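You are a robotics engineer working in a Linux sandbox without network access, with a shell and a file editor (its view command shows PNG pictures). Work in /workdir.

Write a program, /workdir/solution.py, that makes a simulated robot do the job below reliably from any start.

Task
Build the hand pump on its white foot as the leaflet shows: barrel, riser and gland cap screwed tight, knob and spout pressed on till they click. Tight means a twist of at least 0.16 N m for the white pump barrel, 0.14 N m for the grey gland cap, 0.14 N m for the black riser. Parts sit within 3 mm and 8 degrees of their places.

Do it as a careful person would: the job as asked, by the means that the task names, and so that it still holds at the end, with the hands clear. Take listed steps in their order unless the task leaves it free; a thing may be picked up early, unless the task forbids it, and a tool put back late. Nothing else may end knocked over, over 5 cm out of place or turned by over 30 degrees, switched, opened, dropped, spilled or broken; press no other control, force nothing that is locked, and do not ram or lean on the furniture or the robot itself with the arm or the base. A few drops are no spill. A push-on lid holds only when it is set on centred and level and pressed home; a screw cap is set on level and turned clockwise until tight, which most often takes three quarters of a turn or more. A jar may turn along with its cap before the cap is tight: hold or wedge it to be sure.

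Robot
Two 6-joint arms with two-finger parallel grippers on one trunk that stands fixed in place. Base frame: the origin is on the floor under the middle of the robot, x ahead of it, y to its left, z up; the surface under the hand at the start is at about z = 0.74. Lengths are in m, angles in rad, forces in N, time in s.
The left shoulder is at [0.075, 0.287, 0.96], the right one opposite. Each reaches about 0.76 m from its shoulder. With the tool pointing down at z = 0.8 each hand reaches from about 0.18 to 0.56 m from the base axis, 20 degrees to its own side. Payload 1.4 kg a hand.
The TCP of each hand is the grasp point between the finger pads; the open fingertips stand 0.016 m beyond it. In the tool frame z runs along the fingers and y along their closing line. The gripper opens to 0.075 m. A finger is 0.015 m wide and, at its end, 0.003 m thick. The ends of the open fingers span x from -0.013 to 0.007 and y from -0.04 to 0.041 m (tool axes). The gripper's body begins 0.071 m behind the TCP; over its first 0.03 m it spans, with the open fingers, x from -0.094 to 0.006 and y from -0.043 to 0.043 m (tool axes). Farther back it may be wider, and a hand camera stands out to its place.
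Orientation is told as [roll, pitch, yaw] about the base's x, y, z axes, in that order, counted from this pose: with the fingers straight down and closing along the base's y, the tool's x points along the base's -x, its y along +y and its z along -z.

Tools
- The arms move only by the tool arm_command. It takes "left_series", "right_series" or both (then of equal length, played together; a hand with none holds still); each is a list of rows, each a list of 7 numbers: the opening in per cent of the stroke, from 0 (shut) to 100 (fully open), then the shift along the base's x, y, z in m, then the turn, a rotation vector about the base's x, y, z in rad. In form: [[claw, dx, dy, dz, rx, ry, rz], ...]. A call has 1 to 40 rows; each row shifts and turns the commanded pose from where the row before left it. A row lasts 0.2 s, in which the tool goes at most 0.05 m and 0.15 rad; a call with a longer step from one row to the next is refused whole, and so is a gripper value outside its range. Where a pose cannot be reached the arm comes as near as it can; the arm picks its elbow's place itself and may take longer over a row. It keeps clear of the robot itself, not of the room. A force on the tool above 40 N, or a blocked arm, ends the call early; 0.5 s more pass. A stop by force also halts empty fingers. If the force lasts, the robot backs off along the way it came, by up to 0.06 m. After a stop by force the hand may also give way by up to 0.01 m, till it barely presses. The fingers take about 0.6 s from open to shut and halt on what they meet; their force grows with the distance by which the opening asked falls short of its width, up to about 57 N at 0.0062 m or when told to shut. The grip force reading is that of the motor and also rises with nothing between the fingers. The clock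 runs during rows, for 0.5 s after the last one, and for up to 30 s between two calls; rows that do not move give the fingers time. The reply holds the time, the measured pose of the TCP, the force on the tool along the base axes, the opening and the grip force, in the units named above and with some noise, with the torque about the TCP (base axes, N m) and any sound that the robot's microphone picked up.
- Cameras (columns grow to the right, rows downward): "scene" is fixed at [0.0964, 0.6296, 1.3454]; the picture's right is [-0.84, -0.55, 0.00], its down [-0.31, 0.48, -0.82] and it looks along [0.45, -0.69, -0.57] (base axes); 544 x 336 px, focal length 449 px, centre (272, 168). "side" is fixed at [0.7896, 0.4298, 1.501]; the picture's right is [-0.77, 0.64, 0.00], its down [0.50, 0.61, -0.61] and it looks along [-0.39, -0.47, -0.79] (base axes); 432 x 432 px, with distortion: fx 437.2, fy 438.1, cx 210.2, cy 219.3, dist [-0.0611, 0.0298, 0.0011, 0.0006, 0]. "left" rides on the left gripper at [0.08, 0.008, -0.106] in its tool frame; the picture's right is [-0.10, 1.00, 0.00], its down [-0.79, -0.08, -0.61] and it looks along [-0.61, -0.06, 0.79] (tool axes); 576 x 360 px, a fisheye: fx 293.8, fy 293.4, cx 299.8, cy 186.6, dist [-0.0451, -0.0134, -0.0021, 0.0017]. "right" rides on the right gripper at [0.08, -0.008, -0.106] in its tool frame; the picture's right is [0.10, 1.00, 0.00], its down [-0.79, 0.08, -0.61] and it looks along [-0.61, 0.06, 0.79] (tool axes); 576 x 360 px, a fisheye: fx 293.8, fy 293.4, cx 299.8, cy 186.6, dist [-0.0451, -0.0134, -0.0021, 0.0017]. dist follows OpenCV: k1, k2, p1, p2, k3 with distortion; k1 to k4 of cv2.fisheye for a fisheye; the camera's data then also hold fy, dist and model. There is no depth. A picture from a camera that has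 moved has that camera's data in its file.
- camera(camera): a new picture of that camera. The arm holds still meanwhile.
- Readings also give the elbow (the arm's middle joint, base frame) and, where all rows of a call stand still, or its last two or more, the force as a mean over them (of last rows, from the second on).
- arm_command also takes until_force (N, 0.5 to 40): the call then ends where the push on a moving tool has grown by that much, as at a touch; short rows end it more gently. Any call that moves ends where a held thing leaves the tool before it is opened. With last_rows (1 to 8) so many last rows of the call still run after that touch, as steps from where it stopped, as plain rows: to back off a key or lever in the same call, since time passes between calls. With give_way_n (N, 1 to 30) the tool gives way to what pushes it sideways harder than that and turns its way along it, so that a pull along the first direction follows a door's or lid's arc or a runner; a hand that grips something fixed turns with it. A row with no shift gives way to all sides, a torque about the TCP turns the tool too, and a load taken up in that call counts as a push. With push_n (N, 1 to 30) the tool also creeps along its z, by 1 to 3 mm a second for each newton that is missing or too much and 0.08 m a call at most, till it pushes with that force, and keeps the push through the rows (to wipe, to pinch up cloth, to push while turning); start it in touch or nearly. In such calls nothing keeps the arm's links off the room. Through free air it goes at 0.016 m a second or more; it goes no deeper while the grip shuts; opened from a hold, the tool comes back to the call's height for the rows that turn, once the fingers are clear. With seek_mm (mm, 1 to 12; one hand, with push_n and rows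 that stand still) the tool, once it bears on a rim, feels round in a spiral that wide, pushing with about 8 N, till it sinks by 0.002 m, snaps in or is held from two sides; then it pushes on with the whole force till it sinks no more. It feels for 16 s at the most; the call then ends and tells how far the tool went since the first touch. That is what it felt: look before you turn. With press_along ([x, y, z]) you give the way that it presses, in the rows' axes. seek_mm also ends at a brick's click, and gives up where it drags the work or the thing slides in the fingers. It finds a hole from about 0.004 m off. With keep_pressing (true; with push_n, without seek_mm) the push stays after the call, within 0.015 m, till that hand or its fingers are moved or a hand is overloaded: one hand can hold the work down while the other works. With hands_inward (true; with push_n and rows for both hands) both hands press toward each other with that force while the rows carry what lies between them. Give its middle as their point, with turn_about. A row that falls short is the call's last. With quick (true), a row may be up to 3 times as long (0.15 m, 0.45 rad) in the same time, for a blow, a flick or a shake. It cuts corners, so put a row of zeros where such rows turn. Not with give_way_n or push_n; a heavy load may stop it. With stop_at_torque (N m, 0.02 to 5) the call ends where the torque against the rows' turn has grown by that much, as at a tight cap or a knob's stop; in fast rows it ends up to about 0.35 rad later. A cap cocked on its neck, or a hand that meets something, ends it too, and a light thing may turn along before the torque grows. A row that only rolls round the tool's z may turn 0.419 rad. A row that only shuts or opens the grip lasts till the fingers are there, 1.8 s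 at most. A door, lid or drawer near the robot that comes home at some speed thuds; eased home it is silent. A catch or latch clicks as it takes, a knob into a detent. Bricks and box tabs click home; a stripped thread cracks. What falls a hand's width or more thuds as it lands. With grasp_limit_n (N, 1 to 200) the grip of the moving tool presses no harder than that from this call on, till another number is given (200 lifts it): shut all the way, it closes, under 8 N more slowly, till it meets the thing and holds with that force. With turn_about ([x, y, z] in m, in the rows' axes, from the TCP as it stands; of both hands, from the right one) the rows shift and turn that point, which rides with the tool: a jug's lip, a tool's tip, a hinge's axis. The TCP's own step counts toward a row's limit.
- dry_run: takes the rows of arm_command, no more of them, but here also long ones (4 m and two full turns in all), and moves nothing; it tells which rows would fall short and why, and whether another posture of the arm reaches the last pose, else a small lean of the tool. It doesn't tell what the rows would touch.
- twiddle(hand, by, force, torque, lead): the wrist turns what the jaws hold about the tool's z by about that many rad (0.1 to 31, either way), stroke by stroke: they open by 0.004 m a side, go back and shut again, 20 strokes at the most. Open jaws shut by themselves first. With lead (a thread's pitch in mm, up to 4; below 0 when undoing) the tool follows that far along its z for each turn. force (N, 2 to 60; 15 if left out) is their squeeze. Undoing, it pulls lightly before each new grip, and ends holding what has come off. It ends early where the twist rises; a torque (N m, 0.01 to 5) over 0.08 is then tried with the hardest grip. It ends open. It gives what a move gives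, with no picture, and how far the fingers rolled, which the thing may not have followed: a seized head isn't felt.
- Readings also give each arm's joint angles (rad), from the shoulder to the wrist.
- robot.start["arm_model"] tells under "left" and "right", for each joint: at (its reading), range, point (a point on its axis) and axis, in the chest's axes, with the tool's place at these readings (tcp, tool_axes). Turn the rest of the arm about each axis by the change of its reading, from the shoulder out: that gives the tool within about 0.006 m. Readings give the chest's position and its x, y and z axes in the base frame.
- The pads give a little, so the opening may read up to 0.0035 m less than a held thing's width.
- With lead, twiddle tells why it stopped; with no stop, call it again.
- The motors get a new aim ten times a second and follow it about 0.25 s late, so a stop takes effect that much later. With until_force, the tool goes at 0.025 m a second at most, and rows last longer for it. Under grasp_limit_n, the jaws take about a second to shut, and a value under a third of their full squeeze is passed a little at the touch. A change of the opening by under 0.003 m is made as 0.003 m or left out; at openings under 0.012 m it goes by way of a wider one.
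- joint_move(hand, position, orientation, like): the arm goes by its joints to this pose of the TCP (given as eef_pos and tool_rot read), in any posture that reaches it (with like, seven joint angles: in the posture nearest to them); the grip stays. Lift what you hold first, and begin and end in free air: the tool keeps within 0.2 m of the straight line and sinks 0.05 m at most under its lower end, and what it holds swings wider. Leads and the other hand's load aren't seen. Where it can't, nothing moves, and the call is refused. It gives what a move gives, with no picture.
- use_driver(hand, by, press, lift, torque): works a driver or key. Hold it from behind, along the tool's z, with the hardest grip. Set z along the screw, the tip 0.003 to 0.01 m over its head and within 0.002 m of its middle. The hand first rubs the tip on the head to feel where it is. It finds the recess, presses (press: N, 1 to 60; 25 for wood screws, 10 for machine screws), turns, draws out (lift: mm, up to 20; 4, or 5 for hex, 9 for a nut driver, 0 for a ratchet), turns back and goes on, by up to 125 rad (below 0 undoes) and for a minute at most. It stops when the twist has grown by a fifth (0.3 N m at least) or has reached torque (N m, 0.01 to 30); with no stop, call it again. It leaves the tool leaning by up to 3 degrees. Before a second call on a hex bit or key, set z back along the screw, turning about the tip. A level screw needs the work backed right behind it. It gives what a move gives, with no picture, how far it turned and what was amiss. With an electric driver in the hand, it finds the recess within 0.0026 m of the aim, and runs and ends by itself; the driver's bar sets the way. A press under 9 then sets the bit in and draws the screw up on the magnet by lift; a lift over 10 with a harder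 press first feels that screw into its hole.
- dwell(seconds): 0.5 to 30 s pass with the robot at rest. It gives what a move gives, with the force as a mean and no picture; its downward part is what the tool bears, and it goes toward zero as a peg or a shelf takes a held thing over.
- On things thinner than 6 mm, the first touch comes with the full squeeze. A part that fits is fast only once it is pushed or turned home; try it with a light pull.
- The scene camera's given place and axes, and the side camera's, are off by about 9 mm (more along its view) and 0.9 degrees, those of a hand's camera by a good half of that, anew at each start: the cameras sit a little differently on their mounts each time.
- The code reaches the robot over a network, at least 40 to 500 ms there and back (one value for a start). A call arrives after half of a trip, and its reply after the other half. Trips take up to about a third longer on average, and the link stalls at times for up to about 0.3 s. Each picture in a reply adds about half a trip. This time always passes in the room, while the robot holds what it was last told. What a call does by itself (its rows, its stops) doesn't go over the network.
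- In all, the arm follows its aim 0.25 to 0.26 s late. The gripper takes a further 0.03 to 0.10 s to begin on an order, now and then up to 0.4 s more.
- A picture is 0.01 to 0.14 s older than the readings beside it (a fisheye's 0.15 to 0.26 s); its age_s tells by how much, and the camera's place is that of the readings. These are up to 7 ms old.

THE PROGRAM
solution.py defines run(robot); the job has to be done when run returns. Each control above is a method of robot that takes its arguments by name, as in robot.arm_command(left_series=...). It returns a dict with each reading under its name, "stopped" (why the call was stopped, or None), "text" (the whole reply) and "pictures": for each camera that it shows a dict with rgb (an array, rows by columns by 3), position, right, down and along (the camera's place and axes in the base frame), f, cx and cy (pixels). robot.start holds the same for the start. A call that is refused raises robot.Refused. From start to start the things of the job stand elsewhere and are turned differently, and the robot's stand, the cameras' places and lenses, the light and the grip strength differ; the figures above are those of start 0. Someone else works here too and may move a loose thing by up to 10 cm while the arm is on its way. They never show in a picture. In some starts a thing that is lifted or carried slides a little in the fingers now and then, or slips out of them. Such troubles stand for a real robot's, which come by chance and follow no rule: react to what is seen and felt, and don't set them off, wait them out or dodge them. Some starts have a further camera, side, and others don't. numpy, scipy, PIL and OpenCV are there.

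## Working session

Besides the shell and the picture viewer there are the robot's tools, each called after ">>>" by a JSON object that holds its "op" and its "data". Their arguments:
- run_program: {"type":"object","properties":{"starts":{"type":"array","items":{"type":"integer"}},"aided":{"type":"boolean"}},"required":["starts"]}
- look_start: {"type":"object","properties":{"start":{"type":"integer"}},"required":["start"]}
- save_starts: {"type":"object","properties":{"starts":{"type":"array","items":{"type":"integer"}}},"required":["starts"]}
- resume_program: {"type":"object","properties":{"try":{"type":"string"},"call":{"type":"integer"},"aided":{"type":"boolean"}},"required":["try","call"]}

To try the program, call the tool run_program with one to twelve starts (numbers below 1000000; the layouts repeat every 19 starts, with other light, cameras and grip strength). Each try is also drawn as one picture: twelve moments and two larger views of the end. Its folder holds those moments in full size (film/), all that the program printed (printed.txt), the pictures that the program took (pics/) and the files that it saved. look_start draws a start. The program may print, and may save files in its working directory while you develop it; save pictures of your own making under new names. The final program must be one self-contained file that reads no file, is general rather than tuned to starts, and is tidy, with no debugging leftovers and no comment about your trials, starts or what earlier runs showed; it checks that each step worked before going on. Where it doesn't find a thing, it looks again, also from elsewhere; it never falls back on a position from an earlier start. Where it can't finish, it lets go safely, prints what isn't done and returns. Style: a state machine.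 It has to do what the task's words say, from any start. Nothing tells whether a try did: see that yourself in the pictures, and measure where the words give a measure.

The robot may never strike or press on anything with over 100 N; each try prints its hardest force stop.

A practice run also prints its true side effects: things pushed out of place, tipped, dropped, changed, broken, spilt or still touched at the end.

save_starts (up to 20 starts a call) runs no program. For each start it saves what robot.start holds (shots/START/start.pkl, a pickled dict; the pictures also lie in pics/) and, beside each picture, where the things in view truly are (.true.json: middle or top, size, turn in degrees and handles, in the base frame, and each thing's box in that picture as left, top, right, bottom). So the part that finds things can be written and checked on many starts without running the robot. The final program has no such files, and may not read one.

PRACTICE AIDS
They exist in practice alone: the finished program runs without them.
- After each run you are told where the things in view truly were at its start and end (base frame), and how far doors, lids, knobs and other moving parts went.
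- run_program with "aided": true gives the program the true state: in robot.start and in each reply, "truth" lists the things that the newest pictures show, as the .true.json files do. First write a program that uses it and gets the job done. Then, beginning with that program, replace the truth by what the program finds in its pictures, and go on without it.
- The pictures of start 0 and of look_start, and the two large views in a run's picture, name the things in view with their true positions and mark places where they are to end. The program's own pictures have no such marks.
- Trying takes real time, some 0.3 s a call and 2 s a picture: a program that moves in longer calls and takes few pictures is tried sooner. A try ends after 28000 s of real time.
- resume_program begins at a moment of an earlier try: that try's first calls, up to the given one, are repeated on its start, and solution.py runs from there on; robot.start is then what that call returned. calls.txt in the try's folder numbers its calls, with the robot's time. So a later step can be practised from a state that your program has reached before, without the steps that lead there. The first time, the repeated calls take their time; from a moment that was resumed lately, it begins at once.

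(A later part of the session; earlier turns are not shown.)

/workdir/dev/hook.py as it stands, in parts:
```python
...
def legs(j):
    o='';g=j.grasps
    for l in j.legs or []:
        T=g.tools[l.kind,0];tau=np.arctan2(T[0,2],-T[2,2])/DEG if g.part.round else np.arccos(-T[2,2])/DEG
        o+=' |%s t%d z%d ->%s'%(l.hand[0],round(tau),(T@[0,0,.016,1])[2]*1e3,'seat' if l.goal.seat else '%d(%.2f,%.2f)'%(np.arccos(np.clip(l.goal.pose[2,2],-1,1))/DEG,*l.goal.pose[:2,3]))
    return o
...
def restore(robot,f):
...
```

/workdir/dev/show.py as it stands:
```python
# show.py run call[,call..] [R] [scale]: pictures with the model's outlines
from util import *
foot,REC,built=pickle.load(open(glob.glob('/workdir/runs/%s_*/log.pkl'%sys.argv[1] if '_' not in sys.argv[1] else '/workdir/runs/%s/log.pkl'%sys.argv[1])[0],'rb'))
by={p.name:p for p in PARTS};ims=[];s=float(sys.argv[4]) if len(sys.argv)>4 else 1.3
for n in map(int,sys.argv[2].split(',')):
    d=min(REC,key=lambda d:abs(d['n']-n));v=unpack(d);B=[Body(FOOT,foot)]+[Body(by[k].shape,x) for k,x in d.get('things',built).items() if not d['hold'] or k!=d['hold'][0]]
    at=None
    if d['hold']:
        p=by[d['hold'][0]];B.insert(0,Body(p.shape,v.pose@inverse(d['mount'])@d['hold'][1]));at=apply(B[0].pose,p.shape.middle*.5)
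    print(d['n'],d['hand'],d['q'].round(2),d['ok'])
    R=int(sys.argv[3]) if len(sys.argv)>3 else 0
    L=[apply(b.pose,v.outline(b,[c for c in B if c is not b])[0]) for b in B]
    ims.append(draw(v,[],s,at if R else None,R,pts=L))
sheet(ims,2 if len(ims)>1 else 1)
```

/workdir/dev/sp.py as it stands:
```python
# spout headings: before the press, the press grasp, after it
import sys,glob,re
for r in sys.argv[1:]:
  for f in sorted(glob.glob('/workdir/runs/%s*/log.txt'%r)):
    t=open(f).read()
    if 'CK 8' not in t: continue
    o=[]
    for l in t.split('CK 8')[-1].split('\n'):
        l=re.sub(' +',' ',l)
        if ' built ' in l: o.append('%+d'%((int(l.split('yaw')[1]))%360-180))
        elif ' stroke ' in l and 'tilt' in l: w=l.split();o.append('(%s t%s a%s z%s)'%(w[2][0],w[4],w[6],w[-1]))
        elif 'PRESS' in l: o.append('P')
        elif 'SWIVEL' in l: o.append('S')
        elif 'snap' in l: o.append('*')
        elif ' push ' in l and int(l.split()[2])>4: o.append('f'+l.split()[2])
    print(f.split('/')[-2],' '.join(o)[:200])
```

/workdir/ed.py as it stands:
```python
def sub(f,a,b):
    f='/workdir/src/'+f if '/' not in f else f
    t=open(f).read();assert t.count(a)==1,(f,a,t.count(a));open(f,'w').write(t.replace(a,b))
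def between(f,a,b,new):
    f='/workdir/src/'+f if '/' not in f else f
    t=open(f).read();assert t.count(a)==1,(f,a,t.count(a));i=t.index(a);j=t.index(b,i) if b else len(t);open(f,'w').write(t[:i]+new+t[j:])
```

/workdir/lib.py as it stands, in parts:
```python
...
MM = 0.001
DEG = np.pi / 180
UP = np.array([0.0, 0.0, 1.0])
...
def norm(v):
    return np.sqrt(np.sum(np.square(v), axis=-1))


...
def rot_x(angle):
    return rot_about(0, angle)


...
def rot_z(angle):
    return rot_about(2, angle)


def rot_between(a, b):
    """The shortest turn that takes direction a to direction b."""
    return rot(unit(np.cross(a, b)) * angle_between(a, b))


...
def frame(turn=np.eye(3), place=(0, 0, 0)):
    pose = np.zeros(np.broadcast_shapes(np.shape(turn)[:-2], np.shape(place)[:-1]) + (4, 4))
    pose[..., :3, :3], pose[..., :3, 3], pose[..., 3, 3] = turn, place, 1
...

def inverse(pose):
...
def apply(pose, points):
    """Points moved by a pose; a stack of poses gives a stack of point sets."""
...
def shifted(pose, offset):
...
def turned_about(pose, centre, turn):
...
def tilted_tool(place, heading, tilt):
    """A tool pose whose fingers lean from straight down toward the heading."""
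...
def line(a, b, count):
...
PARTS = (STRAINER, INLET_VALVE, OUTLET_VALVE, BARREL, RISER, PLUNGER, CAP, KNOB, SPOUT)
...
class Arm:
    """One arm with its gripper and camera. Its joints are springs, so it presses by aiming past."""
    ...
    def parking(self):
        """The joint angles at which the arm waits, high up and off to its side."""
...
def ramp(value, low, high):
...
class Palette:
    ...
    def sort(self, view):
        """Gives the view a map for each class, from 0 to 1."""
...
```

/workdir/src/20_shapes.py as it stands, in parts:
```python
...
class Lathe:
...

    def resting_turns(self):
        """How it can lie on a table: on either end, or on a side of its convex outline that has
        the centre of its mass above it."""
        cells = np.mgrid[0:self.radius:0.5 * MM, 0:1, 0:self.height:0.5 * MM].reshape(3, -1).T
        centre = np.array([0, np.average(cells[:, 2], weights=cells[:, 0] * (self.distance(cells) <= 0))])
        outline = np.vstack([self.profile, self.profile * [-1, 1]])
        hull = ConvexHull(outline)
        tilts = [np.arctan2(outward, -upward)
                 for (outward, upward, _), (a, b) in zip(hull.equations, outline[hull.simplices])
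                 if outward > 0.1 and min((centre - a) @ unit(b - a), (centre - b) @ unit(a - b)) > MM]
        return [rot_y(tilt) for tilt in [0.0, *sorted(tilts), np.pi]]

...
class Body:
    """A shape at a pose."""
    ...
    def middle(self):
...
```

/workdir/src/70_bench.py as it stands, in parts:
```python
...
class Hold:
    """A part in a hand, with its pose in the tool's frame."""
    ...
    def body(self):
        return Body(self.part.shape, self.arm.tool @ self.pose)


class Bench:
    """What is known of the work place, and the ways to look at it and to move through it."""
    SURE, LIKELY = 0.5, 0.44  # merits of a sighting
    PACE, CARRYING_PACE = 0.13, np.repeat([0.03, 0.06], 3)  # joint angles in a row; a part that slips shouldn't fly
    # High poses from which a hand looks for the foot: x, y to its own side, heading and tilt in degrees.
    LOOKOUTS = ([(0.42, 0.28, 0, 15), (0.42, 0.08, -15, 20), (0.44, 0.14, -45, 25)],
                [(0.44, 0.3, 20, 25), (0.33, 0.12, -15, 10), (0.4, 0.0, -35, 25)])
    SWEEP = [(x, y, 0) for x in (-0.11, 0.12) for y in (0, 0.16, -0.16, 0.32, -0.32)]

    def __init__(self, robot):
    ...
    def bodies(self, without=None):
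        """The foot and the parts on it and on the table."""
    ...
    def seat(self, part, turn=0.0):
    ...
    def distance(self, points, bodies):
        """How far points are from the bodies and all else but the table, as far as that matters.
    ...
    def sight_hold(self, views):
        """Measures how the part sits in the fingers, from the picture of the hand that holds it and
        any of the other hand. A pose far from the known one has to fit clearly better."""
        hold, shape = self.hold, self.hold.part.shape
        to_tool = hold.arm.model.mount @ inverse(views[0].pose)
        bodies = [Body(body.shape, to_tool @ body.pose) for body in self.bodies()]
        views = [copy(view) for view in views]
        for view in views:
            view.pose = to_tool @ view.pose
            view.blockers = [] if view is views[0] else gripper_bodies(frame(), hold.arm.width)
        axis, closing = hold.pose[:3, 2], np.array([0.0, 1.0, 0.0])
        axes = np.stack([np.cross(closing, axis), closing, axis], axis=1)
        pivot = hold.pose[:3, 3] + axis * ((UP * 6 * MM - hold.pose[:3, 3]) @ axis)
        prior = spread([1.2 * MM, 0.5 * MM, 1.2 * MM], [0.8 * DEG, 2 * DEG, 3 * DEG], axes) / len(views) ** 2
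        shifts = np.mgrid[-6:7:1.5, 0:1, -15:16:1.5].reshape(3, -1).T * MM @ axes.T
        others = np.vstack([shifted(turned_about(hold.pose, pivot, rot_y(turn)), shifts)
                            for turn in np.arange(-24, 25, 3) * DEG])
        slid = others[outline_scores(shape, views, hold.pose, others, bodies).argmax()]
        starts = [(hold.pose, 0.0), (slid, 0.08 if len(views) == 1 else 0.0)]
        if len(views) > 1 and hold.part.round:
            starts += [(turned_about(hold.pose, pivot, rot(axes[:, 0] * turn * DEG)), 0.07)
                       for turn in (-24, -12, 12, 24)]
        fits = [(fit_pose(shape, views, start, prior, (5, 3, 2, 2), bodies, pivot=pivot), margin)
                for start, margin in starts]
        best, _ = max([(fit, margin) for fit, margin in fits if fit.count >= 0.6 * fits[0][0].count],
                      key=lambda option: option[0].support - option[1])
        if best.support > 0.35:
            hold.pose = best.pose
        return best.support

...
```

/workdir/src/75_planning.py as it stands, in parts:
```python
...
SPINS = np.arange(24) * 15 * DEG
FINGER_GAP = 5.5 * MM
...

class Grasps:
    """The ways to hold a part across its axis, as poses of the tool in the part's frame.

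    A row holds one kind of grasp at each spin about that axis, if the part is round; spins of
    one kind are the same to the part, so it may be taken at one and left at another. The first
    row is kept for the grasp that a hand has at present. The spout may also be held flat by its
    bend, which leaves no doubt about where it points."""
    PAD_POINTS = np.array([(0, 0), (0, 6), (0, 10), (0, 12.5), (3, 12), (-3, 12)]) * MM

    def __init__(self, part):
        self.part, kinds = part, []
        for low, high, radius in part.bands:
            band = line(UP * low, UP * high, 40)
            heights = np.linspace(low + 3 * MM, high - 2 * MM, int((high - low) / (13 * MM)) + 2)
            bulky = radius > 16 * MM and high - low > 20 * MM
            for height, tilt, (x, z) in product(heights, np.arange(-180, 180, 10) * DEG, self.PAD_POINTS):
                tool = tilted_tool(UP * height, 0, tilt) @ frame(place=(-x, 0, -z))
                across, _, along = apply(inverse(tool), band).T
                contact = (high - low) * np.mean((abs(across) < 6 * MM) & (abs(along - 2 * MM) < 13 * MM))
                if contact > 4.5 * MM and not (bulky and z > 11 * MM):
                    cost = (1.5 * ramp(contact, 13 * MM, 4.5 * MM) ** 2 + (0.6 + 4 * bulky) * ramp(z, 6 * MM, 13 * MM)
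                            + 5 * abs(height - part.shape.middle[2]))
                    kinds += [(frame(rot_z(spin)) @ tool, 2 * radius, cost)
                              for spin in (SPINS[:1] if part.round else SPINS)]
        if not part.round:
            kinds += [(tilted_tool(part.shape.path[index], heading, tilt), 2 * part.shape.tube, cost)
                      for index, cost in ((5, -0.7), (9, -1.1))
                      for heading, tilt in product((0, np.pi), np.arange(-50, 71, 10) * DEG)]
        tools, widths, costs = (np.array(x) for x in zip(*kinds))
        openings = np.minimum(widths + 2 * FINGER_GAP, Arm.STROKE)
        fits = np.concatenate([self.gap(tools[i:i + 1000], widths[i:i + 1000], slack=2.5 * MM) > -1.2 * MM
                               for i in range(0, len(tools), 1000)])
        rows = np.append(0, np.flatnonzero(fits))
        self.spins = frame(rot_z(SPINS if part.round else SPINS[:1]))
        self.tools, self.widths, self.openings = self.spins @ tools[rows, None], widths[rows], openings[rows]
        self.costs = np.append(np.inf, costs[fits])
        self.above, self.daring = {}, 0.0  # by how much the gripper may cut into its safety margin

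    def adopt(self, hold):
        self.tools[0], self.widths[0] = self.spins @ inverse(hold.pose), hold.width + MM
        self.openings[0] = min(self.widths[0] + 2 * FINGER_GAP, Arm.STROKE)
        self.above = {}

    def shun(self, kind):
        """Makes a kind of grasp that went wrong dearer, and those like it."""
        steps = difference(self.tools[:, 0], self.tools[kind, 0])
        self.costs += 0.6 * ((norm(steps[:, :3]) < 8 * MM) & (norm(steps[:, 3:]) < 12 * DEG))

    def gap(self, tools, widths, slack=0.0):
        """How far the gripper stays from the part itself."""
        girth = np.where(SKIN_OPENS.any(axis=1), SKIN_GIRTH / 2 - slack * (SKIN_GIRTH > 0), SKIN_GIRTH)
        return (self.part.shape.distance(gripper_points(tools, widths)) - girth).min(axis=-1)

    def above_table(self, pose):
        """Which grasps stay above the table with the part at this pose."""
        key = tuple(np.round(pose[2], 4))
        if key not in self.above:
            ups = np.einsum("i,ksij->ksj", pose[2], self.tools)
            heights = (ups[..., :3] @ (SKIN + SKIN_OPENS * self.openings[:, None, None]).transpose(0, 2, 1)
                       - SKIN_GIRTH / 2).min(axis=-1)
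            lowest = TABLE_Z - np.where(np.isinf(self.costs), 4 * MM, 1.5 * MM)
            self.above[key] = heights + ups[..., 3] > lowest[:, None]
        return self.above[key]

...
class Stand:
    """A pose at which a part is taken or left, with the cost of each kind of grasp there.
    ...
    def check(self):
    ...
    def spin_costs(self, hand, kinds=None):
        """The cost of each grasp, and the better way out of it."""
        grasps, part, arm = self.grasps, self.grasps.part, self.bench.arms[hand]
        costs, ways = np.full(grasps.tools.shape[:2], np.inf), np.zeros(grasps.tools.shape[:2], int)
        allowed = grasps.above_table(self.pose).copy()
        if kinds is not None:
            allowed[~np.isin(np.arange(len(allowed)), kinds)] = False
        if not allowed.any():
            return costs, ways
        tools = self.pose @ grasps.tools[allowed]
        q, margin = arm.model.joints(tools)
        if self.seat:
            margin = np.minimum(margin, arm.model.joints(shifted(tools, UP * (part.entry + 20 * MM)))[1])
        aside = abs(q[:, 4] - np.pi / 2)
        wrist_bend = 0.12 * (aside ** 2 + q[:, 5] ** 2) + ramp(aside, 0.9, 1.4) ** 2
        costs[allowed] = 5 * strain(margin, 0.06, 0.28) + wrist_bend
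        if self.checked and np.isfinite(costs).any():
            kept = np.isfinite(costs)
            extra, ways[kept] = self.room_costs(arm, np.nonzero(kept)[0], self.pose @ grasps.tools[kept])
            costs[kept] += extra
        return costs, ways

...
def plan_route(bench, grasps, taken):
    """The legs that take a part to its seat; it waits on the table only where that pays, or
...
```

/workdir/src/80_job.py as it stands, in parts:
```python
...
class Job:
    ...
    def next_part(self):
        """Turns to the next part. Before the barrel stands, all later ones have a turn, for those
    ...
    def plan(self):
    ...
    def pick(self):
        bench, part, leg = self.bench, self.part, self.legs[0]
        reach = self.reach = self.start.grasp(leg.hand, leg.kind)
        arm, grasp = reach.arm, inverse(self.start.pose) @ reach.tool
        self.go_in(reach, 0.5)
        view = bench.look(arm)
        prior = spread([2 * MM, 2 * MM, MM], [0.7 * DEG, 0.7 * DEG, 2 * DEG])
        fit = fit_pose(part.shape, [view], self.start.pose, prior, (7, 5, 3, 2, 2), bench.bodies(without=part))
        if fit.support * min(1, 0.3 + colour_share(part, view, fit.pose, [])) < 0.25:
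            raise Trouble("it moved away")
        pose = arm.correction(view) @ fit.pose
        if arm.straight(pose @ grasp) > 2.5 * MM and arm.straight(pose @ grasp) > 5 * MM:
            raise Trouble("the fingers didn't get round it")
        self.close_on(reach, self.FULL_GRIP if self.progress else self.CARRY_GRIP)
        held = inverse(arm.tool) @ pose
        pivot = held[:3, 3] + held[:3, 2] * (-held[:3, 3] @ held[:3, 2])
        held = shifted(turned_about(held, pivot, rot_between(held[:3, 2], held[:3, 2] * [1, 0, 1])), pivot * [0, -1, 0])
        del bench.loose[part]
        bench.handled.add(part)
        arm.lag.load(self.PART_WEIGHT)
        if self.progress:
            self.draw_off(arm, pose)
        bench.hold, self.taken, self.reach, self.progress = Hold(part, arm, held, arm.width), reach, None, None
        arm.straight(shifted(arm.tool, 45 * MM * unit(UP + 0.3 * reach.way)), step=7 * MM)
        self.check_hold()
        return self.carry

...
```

```bash
cd /workdir && python dev/sm.py 043 | cut -c1-900; python dev/sp.py 043
```

```text
043_start143 .75 .84 .74 .82 .72 .69 .65 .53 #0 p1 #1 p1 #2 p3 [131 it doesn't go all the way in] p3 #3a #3b #3c #3d #3e hunt:riser 0.54 #3f dn p1 s12 #4 dn p1 s4 <446 STOP ["right hand out> <449 the held thing left t> s8 #5 p1 #6 p2 s12 #7 p1 *snap #8 [759 no grasp takes it to its pla] hunt:spout 0.51 [782 the fingers didn't get round] [794 the fingers didn't get round] [804 the fingers didn't get round] [809 no grasp takes it to its pla] hunt:spout 0.55 [887 the fingers didn't get round] [900 the fingers didn't get round] [910 the fingers didn't get round] [928 the fingers didn't get round] [944 the fingers didn't get round] END todo 1
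043_start147 .71 .85 .80 .84 .80 .63 .70 .67 #0 [61 no free way for the arm] p1 #1 p1 #2 p1 #3a hunt:spout 0.52 #3b #3c #3d #3e #3f p1 s12 #4 p1 s12 #5 p1 #6 p2 s12 #7 p1 *snap #8 p1 *snap END todo 0
043_start149 .78 .83 .74 .82 .60 .76 .67 .67 .53 #0 p1 #1 p1 #2 p1 #3a #3b #3c #3d #3e #3f dn p1 s12 #4 p4 s12 #5 p1 #6 p2 s12 #7 p1 b b b *snap #8 p1 *snap END todo 0
043_start153 .78 .70 .80 .81 .76 .72 .70 .63 .52 #0 p1 #1 dn p1 #2 p1 #3a #3b #3c #3d #3e #3f dn p1 s12 #4 <343 the force on the tool> p1 s19 #5 p1 #6 p2 s12 #7 p1 b *snap #8 [735 the fingers didn't get round] dn p7 swivel s1 [838 it isn't home] *snap END todo 0
043_start156 .67 .85 .79 .84 .82 .70 .68 .63 .53 #0 p1 #1 p1 #2 p1 #3a #3b #3c #3d #3e #3f dn p1 s14 #4 dn p1 s14 #5 p1 #6 [528 it is no longer there] hunt:cap 0.73 p2 s14 #7 p1 b b b *snap #8 p1 swivel s1 [801 it isn't home] swivel s1 [813 it isn't home] *snap END todo 0
043_start162 .74 .84 .76 .81 .71 .69 .66 .51 .53 #0 p1 #1 p1 #2 p1 #3a #3b #3c #3d #3e #3f dn p1 s12 #4 dn p2 s1 <382 the held thing left t> s1 [383 the hand was stopped in a st] [389 it isn't home] s11 #5 p1 #6 p3 s12 #7 p1 *snap #8 [746 no grasp takes it to its pla] hunt:spout 0.56 [758 no grasp takes it to its pla] hunt:spout 0.67 [780 the fingers didn't get round] [799 the fingers didn't get round] [811 the fingers didn't get round] [816 no grasp takes it to its pla] hunt:spout 0.56 [883 the fingers didn't get round] [898 the fingers didn't get round] [913 the fingers didn't get round] [923 the fingers didn't get round] END todo 1
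043_start143 
043_start147 -1 +0 P (l t20 a-1 z153) f10 f15 * f20 -2 -2
043_start149 -1 +1 P (r t20 a-1 z153) * f10 +4 +4
043_start153 -76 -76 S (l t42 a76 z151) +2 +2 P (l t40 a-1 z153) f10 * f15 -4 -4
043_start156 -75 -73 S (r t70 a73 z118) -5 -8 S (r t42 a8 z152) -2 -2 P (r t40 a-1 z153) f10 * f15 +1 +1
043_start162 
```

```bash
cd /workdir && awk '/CK 3a/{f=1} /CK 3c/{f=0} f{print}' runs/043_start162/log.txt | cut -c1-150; awk '/CK 8/{f=1} f{print}' runs/043_start162/log.txt | grep -v "settle\|RECOVER" | cut -c1-150 | sed 's/  */ /g' | head -34; echo; awk '/CK 4/{f=1} f{print}' runs/043_start153/log.txt | head -16 | cut -c1-250 | sed 's/  */ /g'; python dev/show.py 043_start162 750,776,795,808 0 1.1
```

```text
[127] CK 3a
[127] CK 3b
[746] CK 8
[746] TROUBLE no grasp takes it to its place
[758] hunt spout 0.56 [ 545.16 -105.81 748.03]
[758] TROUBLE no grasp takes it to its place
[770] hunt spout 0.67 [ 546.57 -104.64 748.06]
[770] APPROACH spout |r t50 z35 ->seat
[779] straight [-3. -3.2 10.9]
[780] straight [-2.9 -3.4 10.9]
[780] TROUBLE the fingers didn't get round it
[783] straight [-1.9 2.8 -3.3]
[783] APPROACH spout |r t60 z53 ->seat
[785] APPROACH spout |r t50 z35 ->seat
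[787] APPROACH spout |r t60 z53 ->seat
[789] APPROACH spout |r t50 z35 ->seat
[798] straight [-0.1 -2.7 10.8]
[799] straight [-0.2 -2.8 10.8]
[799] TROUBLE the fingers didn't get round it
[802] straight [-0.3 2.7 0.6]
[802] APPROACH spout |r t50 z35 ->seat
[807] straight [-2.2 -1. -4. ]
[808] straight [-3.1 0.1 -5. ]
[810] straight [-3.4 -2.5 11.4]
[811] straight [-3.5 -2.6 11. ]
[811] TROUBLE the fingers didn't get round it
[814] straight [-0.3 3. 0.7]
[814] APPROACH spout |r t50 z35 ->seat
[816] TROUBLE no grasp takes it to its place
[876] hunt spout 0.56 [ 543.94 -105.1 748.07]
[876] APPROACH spout |r t80 z44 ->seat
[882] straight [-0.5 -2.6 15.6]
[883] straight [-0.2 -2.7 15.6]
[883] TROUBLE the fingers didn't get round it
[886] straight [-2.2 2.4 -3.6]
[886] APPROACH spout |r t60 z53 ->seat

[327] CK 4
[327] APPROACH riser |r t70 z44 ->seat
[332] settle [-1.2 -0. 0.7] 
[336] grip 38 25.5 33.5
[338] hold 0.837 [-0.1 -0.1 -0. 0.3 -3.4 -0.2] foot [False]
[338] SET_IN riser |r t66 z44 ->seat
[340] hold 0.817 [-0.3 0. 0.3 0.1 -1.4 -0.2] foot [True]
[340] lowest 8
[342] settle [-0.4 0.3 0.5] [-0.8 1. 49. ] [0.2 0. ]
[343] STOP stopped in row 5 (right hand): the force on the tool passed its limit at 40 N (the readings are from after the stop); the commanded pose is now the measured one
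[344] in [ 1.2 0.9 38.4] [-0.1 -0.1]
[346] push 4 [ 0.6 0.8 36.7] [0.1 0.1] [-2.7 -3.4 5.6]
[349] VERIFY riser 
[350] built 0.86 93 [ 0.2 0.1 38.3] [ 0.4 -0.1] yaw -0
[352] built 0.79 226 [ 0.2 0.1 38.3] [ 0.4 -0.2] yaw -0
[352] SCREW riser 
750 right [0.29 1.04 0.61 1.29 1.61 0.31] True
778 right [ 0.2   1.26  0.68  1.07  0.76 -1.06] True
797 right [ 0.2   1.25  0.69  1.05  0.76 -1.05] True
809 right [ 0.2   1.27  0.68  1.06  0.76 -1.05] True
```

View /workdir/v/a.png

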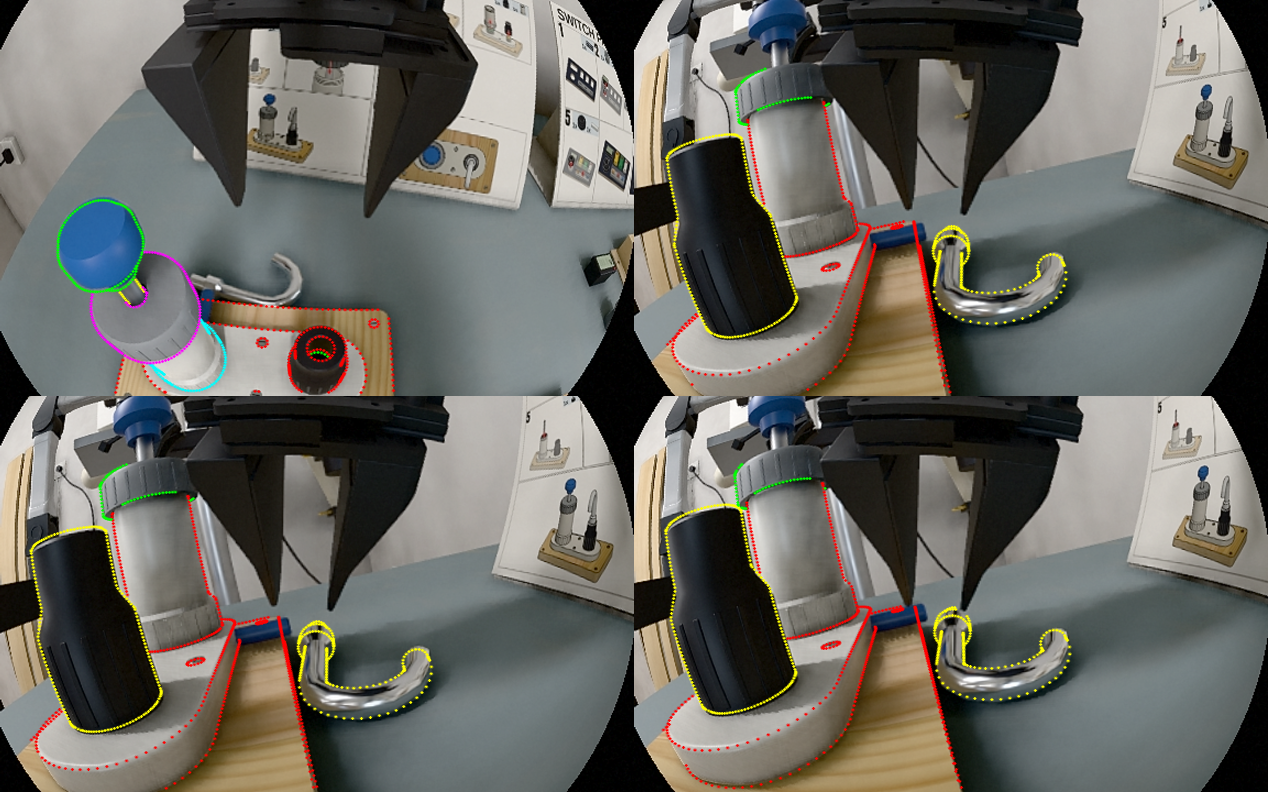

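```bash
cd /workdir && cat > e.py <<'E'
from ed import *
sub('20_shapes.py','''    def resting_turns(self):
        """How it can lie''','''    def core(self, point):
        """The point of the centre line that is nearest to a point, and the line's direction."""
        return UP * point[2], UP

    def resting_turns(self):
        """How it can lie''')
sub('20_shapes.py','''    def resting_turns(self):
        return [rot_x(side''','''    def core(self, point):
        nearest = norm(self.path - point).argmin()
        return (self.path[nearest], self.tangents[nearest]) if nearest else self.stem.core(point)

    def resting_turns(self):
        return [rot_x(side''')
sub('70_bench.py','''        return Body(self.part.shape, self.arm.tool @ self.pose)
''','''        return Body(self.part.shape, self.arm.tool @ self.pose)

    def core(self):
        """Where the part's centre line passes between the pads, and its direction there."""
        point, direction = self.part.shape.core(apply(inverse(self.pose), UP * 6 * MM))
        return apply(self.pose, point), self.pose[:3, :3] @ direction

    def centre(self):
        """Moves the part into the plane midway between the fingers, as their shutting does."""
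        pivot, axis = self.core()
        self.pose = shifted(turned_about(self.pose, pivot, rot_between(axis, axis * [1, 0, 1])), pivot * [0, -1, 0])
''')
sub('70_bench.py','''        axis, closing = hold.pose[:3, 2], np.array([0.0, 1.0, 0.0])
        axes = np.stack([np.cross(closing, axis), closing, axis], axis=1)
        pivot = hold.pose[:3, 3] + axis * ((UP * 6 * MM - hold.pose[:3, 3]) @ axis)
''','''        (pivot, axis), closing = hold.core(), np.array([0.0, 1.0, 0.0])
        axes = np.stack([np.cross(closing, axis), closing, axis], axis=1)
''')
between('80_job.py','''        held = inverse(arm.tool) @ pose''','''        del bench.loose[part]''','''        hold = Hold(part, arm, inverse(arm.tool) @ pose, arm.width)
        hold.centre()
''')
sub('80_job.py','= Hold(part, arm, held, arm.width), reach, None, None','= hold, reach, None, None')
between('75_planning.py','class Grasps:','''    def adopt(self, hold):''','''class Grasps:
    """The ways to hold a part across its centre line, as poses of the tool in the part's frame.

    A row holds one kind of grasp at each spin about the axis, if the part is round; spins of
    one kind are the same to the part, so it may be taken at one and left at another. The first
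    row is kept for the grasp that a hand has at present."""
    PAD_POINTS = np.array([(0, 0), (0, 6), (0, 10), (0, 12.5), (3, 12), (-3, 12)]) * MM

    def __init__(self, part):
        self.part = part
        kinds = [*self.by_bands(), *(() if part.round else self.by_bend())]
        tools, widths, costs = (np.array(x) for x in zip(*kinds))
        openings = np.minimum(widths + 2 * FINGER_GAP, Arm.STROKE)
        fits = np.concatenate([self.gap(tools[i:i + 1000], widths[i:i + 1000], slack=2.5 * MM) > -1.2 * MM
                               for i in range(0, len(tools), 1000)])
        rows = np.append(0, np.flatnonzero(fits))
        self.spins = frame(rot_z(SPINS if part.round else SPINS[:1]))
        self.tools, self.widths, self.openings = self.spins @ tools[rows, None], widths[rows], openings[rows]
        self.costs = np.append(np.inf, costs[fits])
        self.above = {}
        self.daring = 0.0  # by how much the gripper may cut into its safety margin

    def by_bands(self):
        """Tool poses, widths and costs; the more of a band lies well within the pads, the better."""
        part = self.part
        for low, high, radius in part.bands:
            band = line(UP * low, UP * high, 40)
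            heights = np.linspace(low + 3 * MM, high - 2 * MM, int((high - low) / (13 * MM)) + 2)
            bulky = radius > 16 * MM and high - low > 20 * MM
            for height, tilt, (x, z) in product(heights, np.arange(-180, 180, 10) * DEG, self.PAD_POINTS):
                tool = tilted_tool(UP * height, 0, tilt) @ frame(place=(-x, 0, -z))
                across, _, along = apply(inverse(tool), band).T
                contact = (high - low) * np.mean((abs(across) < 6 * MM) & (abs(along - 2 * MM) < 13 * MM))
                if contact > 4.5 * MM and not (bulky and z > 11 * MM):
                    cost = (1.5 * ramp(contact, 13 * MM, 4.5 * MM) ** 2 + (0.6 + 4 * bulky) * ramp(z, 6 * MM, 13 * MM)
                            + 5 * abs(height - part.shape.middle[2]))
                    for spin in SPINS[:1] if part.round else SPINS:
                        yield frame(rot_z(spin)) @ tool, 2 * radius, cost

    def by_bend(self):
        """The spout may be held flat by its bend, which leaves no doubt about where it points; or
        with one finger inside its hook, to get it out of a tight spot."""
        spout, headings = self.part.shape, (0, np.pi)
        for (index, cost), heading, tilt in product(((5, -0.7), (9, -1.1)), headings, np.arange(-50, 71, 10) * DEG):
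            yield tilted_tool(spout.path[index], heading, tilt), 2 * spout.tube, cost
        for index, heading, tilt, side in product(range(6, 26, 3), headings, np.arange(50, 131, 20) * DEG, (1, -1)):
            tube = frame(rot_between(UP, spout.tangents[index]) @ rot_z(np.pi / 2), spout.path[index])
            tool = tube @ tilted_tool(np.zeros(3), heading, side * tilt) @ frame(place=(0, 0, -12 * MM))
            yield tool, 2 * spout.tube + 1.5 * MM, 1.5 + 0.05 * index

    def square(self):
        """Which kinds have the part's axis between the fingers, as it has to be for putting it in."""
        sideways = inverse(self.tools[:, 0])[:, 1]
        return (abs(sideways[:, 2]) < 0.45) & (abs(sideways[:, 3]) < 25 * MM)

''')
sub('75_planning.py','''        if kinds is not None:
''','''        if self.seat:
            allowed[~grasps.square()] = False
        if kinds is not None:
''')
E
python e.py && python build.py && awk 'length>120{print FILENAME":"FNR":"$0}' src/*.py; cat dev/p5.py; cat > dev/mc.py <<'E'
# mc.py run/ck PART n seed: how often a part lying close to the board has no route
from hook import *
import sys
class R: start=None
j=restore(R,'/workdir/runs/%s.ck'%sys.argv[1]);part=globals()[sys.argv[2]];b=j.bench;rg=np.random.default_rng(int(sys.argv[4]))
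for a in b.arms.values(): a.q=a.aim=a.parking()
b.loose={};b.built={p:b.seat(p) for p in PARTS[:PARTS.index(part)]};G=Grasps(part);out=[];t=time.time()
while len(out)<int(sys.argv[3]):
    k=rg.integers(len(part.rests)) if len(sys.argv)<6 else int(sys.argv[5])
    pose=frame(rot_z(rg.uniform(0,7)),apply(b.foot,np.r_[rg.uniform([-.13,-.18],[.13,.18]),0])*[1,1,0])@part.rests[k]
    pts=apply(pose,part.skin);gap=b.bodies()[0].distance(pts).min()
    if not .003<gap<.02 or b.ground.distance(pts).min()<.01: continue
    s=Stand(b,G,pose);s.check();legs,v=plan_route(b,G,s.costs+G.costs)
    out.append((gap*1e3,k,len(legs),v))
    if not legs: print('  none: gap %.0f rest %d at'%(gap*1e3,k),(apply(inverse(b.foot),apply(pose,part.shape.middle))[:2]*1e3).round(),'axis',(inverse(b.foot)@pose)[:3,2].round(1),'pick' if np.isinf((s.costs+G.costs).min()) else 'route')
o=np.array(out);print(part.name,'none',(o[:,2]==0).sum(),'of',len(o),'legs',np.bincount(o[:,2].astype(int)),'%.0fs'%(time.time()-t))
E
cd dev && timeout 500 python - <<'E'
from hook import *
class R: start=None
j=restore(R,'/workdir/runs/043_start162/8.ck');j.next_part();G=j.grasps;print(len(G.costs),(~G.square()).sum(),len(list(G.by_bend())))
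j.plan();print(legs(j),[(l.kind,G.costs[l.kind],G.square()[l.kind]) for l in j.legs]);c=j.start.costs+G.costs;print(np.sort(c.ravel())[:8])
E
nproc; free -g | head -2
```

```text
import os;os.chdir('/tmp')
from hook import *
j=restore(None,'/workdir/runs/'+sys.argv[1]);b=j.bench
np.set_printoptions(precision=2,suppress=True,linewidth=200)
print('foot',b.foot[:2,3])
for name in sys.argv[2:]:
    p=globals()[name];g=Grasps(p)
    if p not in b.loose: print(name,'not known');continue
    later=b.foresee(PARTS[:PARTS.index(p)])
    print(name,apply(b.loose[p].pose,p.shape.middle).round(3),b.loose[p].pose[:3,2],len(g.costs))
    tau=np.arctan2(g.tools[:,0,0,2],-g.tools[:,0,2,2])/DEG
    def T(s): return sorted(set(int(x) for x in tau[np.isfinite(s.costs+g.costs).any(0)].round())) if p.round else ''
    s=Stand(b,g,b.loose[p].pose);print(' start reach',np.isfinite(s.costs).sum(1),s.costs.min(1),T(s));s.check();print(' start room',np.isfinite(s.costs).sum(1),s.costs.min(1),T(s))
    s2=Stand(later,g,b.loose[p].pose);s2.check();print(' later room',np.isfinite(s2.costs).sum(1),s2.costs.min(1),T(s2))
    t=seat_stands(later,g)[0];t.check();print(' seat',np.isfinite(t.costs).sum(1),t.costs.min(1),T(t))
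    R=relay_stands(later,g);print(' relays',len(R),sorted(set((round(r.pose[0,3],1),round(r.pose[1,3],1)) for r in R)).__len__())
    for k,rest in enumerate(p.rests):
        Q=[r for r in R if abs(r.pose[2,2]-rest[2,2])<.01]
        if Q and p.round:
            c=np.min([r.costs for r in Q],axis=(0,1));print('  rest %.0f reach'%(np.arccos(np.clip(rest[2,2],-1,1))/DEG),sorted(set(int(x) for x in tau[np.isfinite(c+g.costs)].round())))
H=b.ground.heights;im=cv2.applyColorMap(np.clip(H*2000,0,255).astype(np.uint8),cv2.COLORMAP_VIRIDIS)
im[b.ground.inside]=(90,90,90)
for B in b.bodies():
    i=b.ground.index(apply(B.pose,np.vstack(B.shape.lumps)));im[i]=(0,0,255)
cv2.imwrite('/workdir/v/a.png',cv2.resize(im[::-1,::-1],None,fx=2,fy=2,interpolation=0))
13704 56 192
 |r t72 z73 ->93(0.45,0.14) |r t70 z43 ->seat [(np.int64(13689), np.float64(2.55), np.False_), (np.int64(3802), np.float64(0.5567651204073242), np.True_)]
[6.2037 6.4054 6.4903    inf    inf    inf    inf    inf]
2
               total        used        free      shared  buff/cache   available
Mem:               3           0           2           0           0           3
```

```bash
cd /workdir && ls && wc -l src/*.py && cat dev/res.py && cat dev/whole.py
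```

```text
__pycache__
build.py
crop.py
dev
e.py
ed.py
final_v1.py
final_v2.py
kin0.py
lib.py
log.txt
mont.py
pics
runs
shots
solution.py
src
src_v39
start0
t1.py
t2.py
t3.py
t4.py
t5.py
t6.py
t7.py
t8.py
tab.py
up.py
v
   146 src/10_geometry.py
   205 src/20_shapes.py
   111 src/25_models.py
    74 src/27_parts.py
   187 src/30_vision.py
    76 src/40_arm.py
   281 src/45_motion.py
    86 src/50_foot.py
   116 src/55_colours.py
   143 src/60_finding.py
   393 src/70_bench.py
   336 src/75_planning.py
   432 src/80_job.py
  2586 total
# res.py run ck [stop_todo]: writes a solution.py that resumes from a checkpoint
import sys,re
run,ck=sys.argv[1:3];left=sys.argv[3] if len(sys.argv)>3 else '0'
open('/workdir/solution.py','w').write('''import sys;sys.path.insert(0,'/workdir/dev')
from hook import *
def run(robot):
    j=restore(Counting(robot),'/workdir/runs/%s/%s.ck');drive(j,j.next_part,lambda j,s:len(j.troubles)>7 or 0<len(j.todo)<=%s);save(j)
'''%(run,ck,left))
print(run,re.search(r'\[(\d+)\] CK %s\n'%ck,open('/workdir/runs/%s/log.txt'%run).read()).group(1))
import sys;sys.path.insert(0,'/workdir/dev')
from hook import *
def run(robot):
    j=Job(Counting(robot));drive(j,j.survey,lambda j,s:len(j.troubles)>7);save(j)
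```

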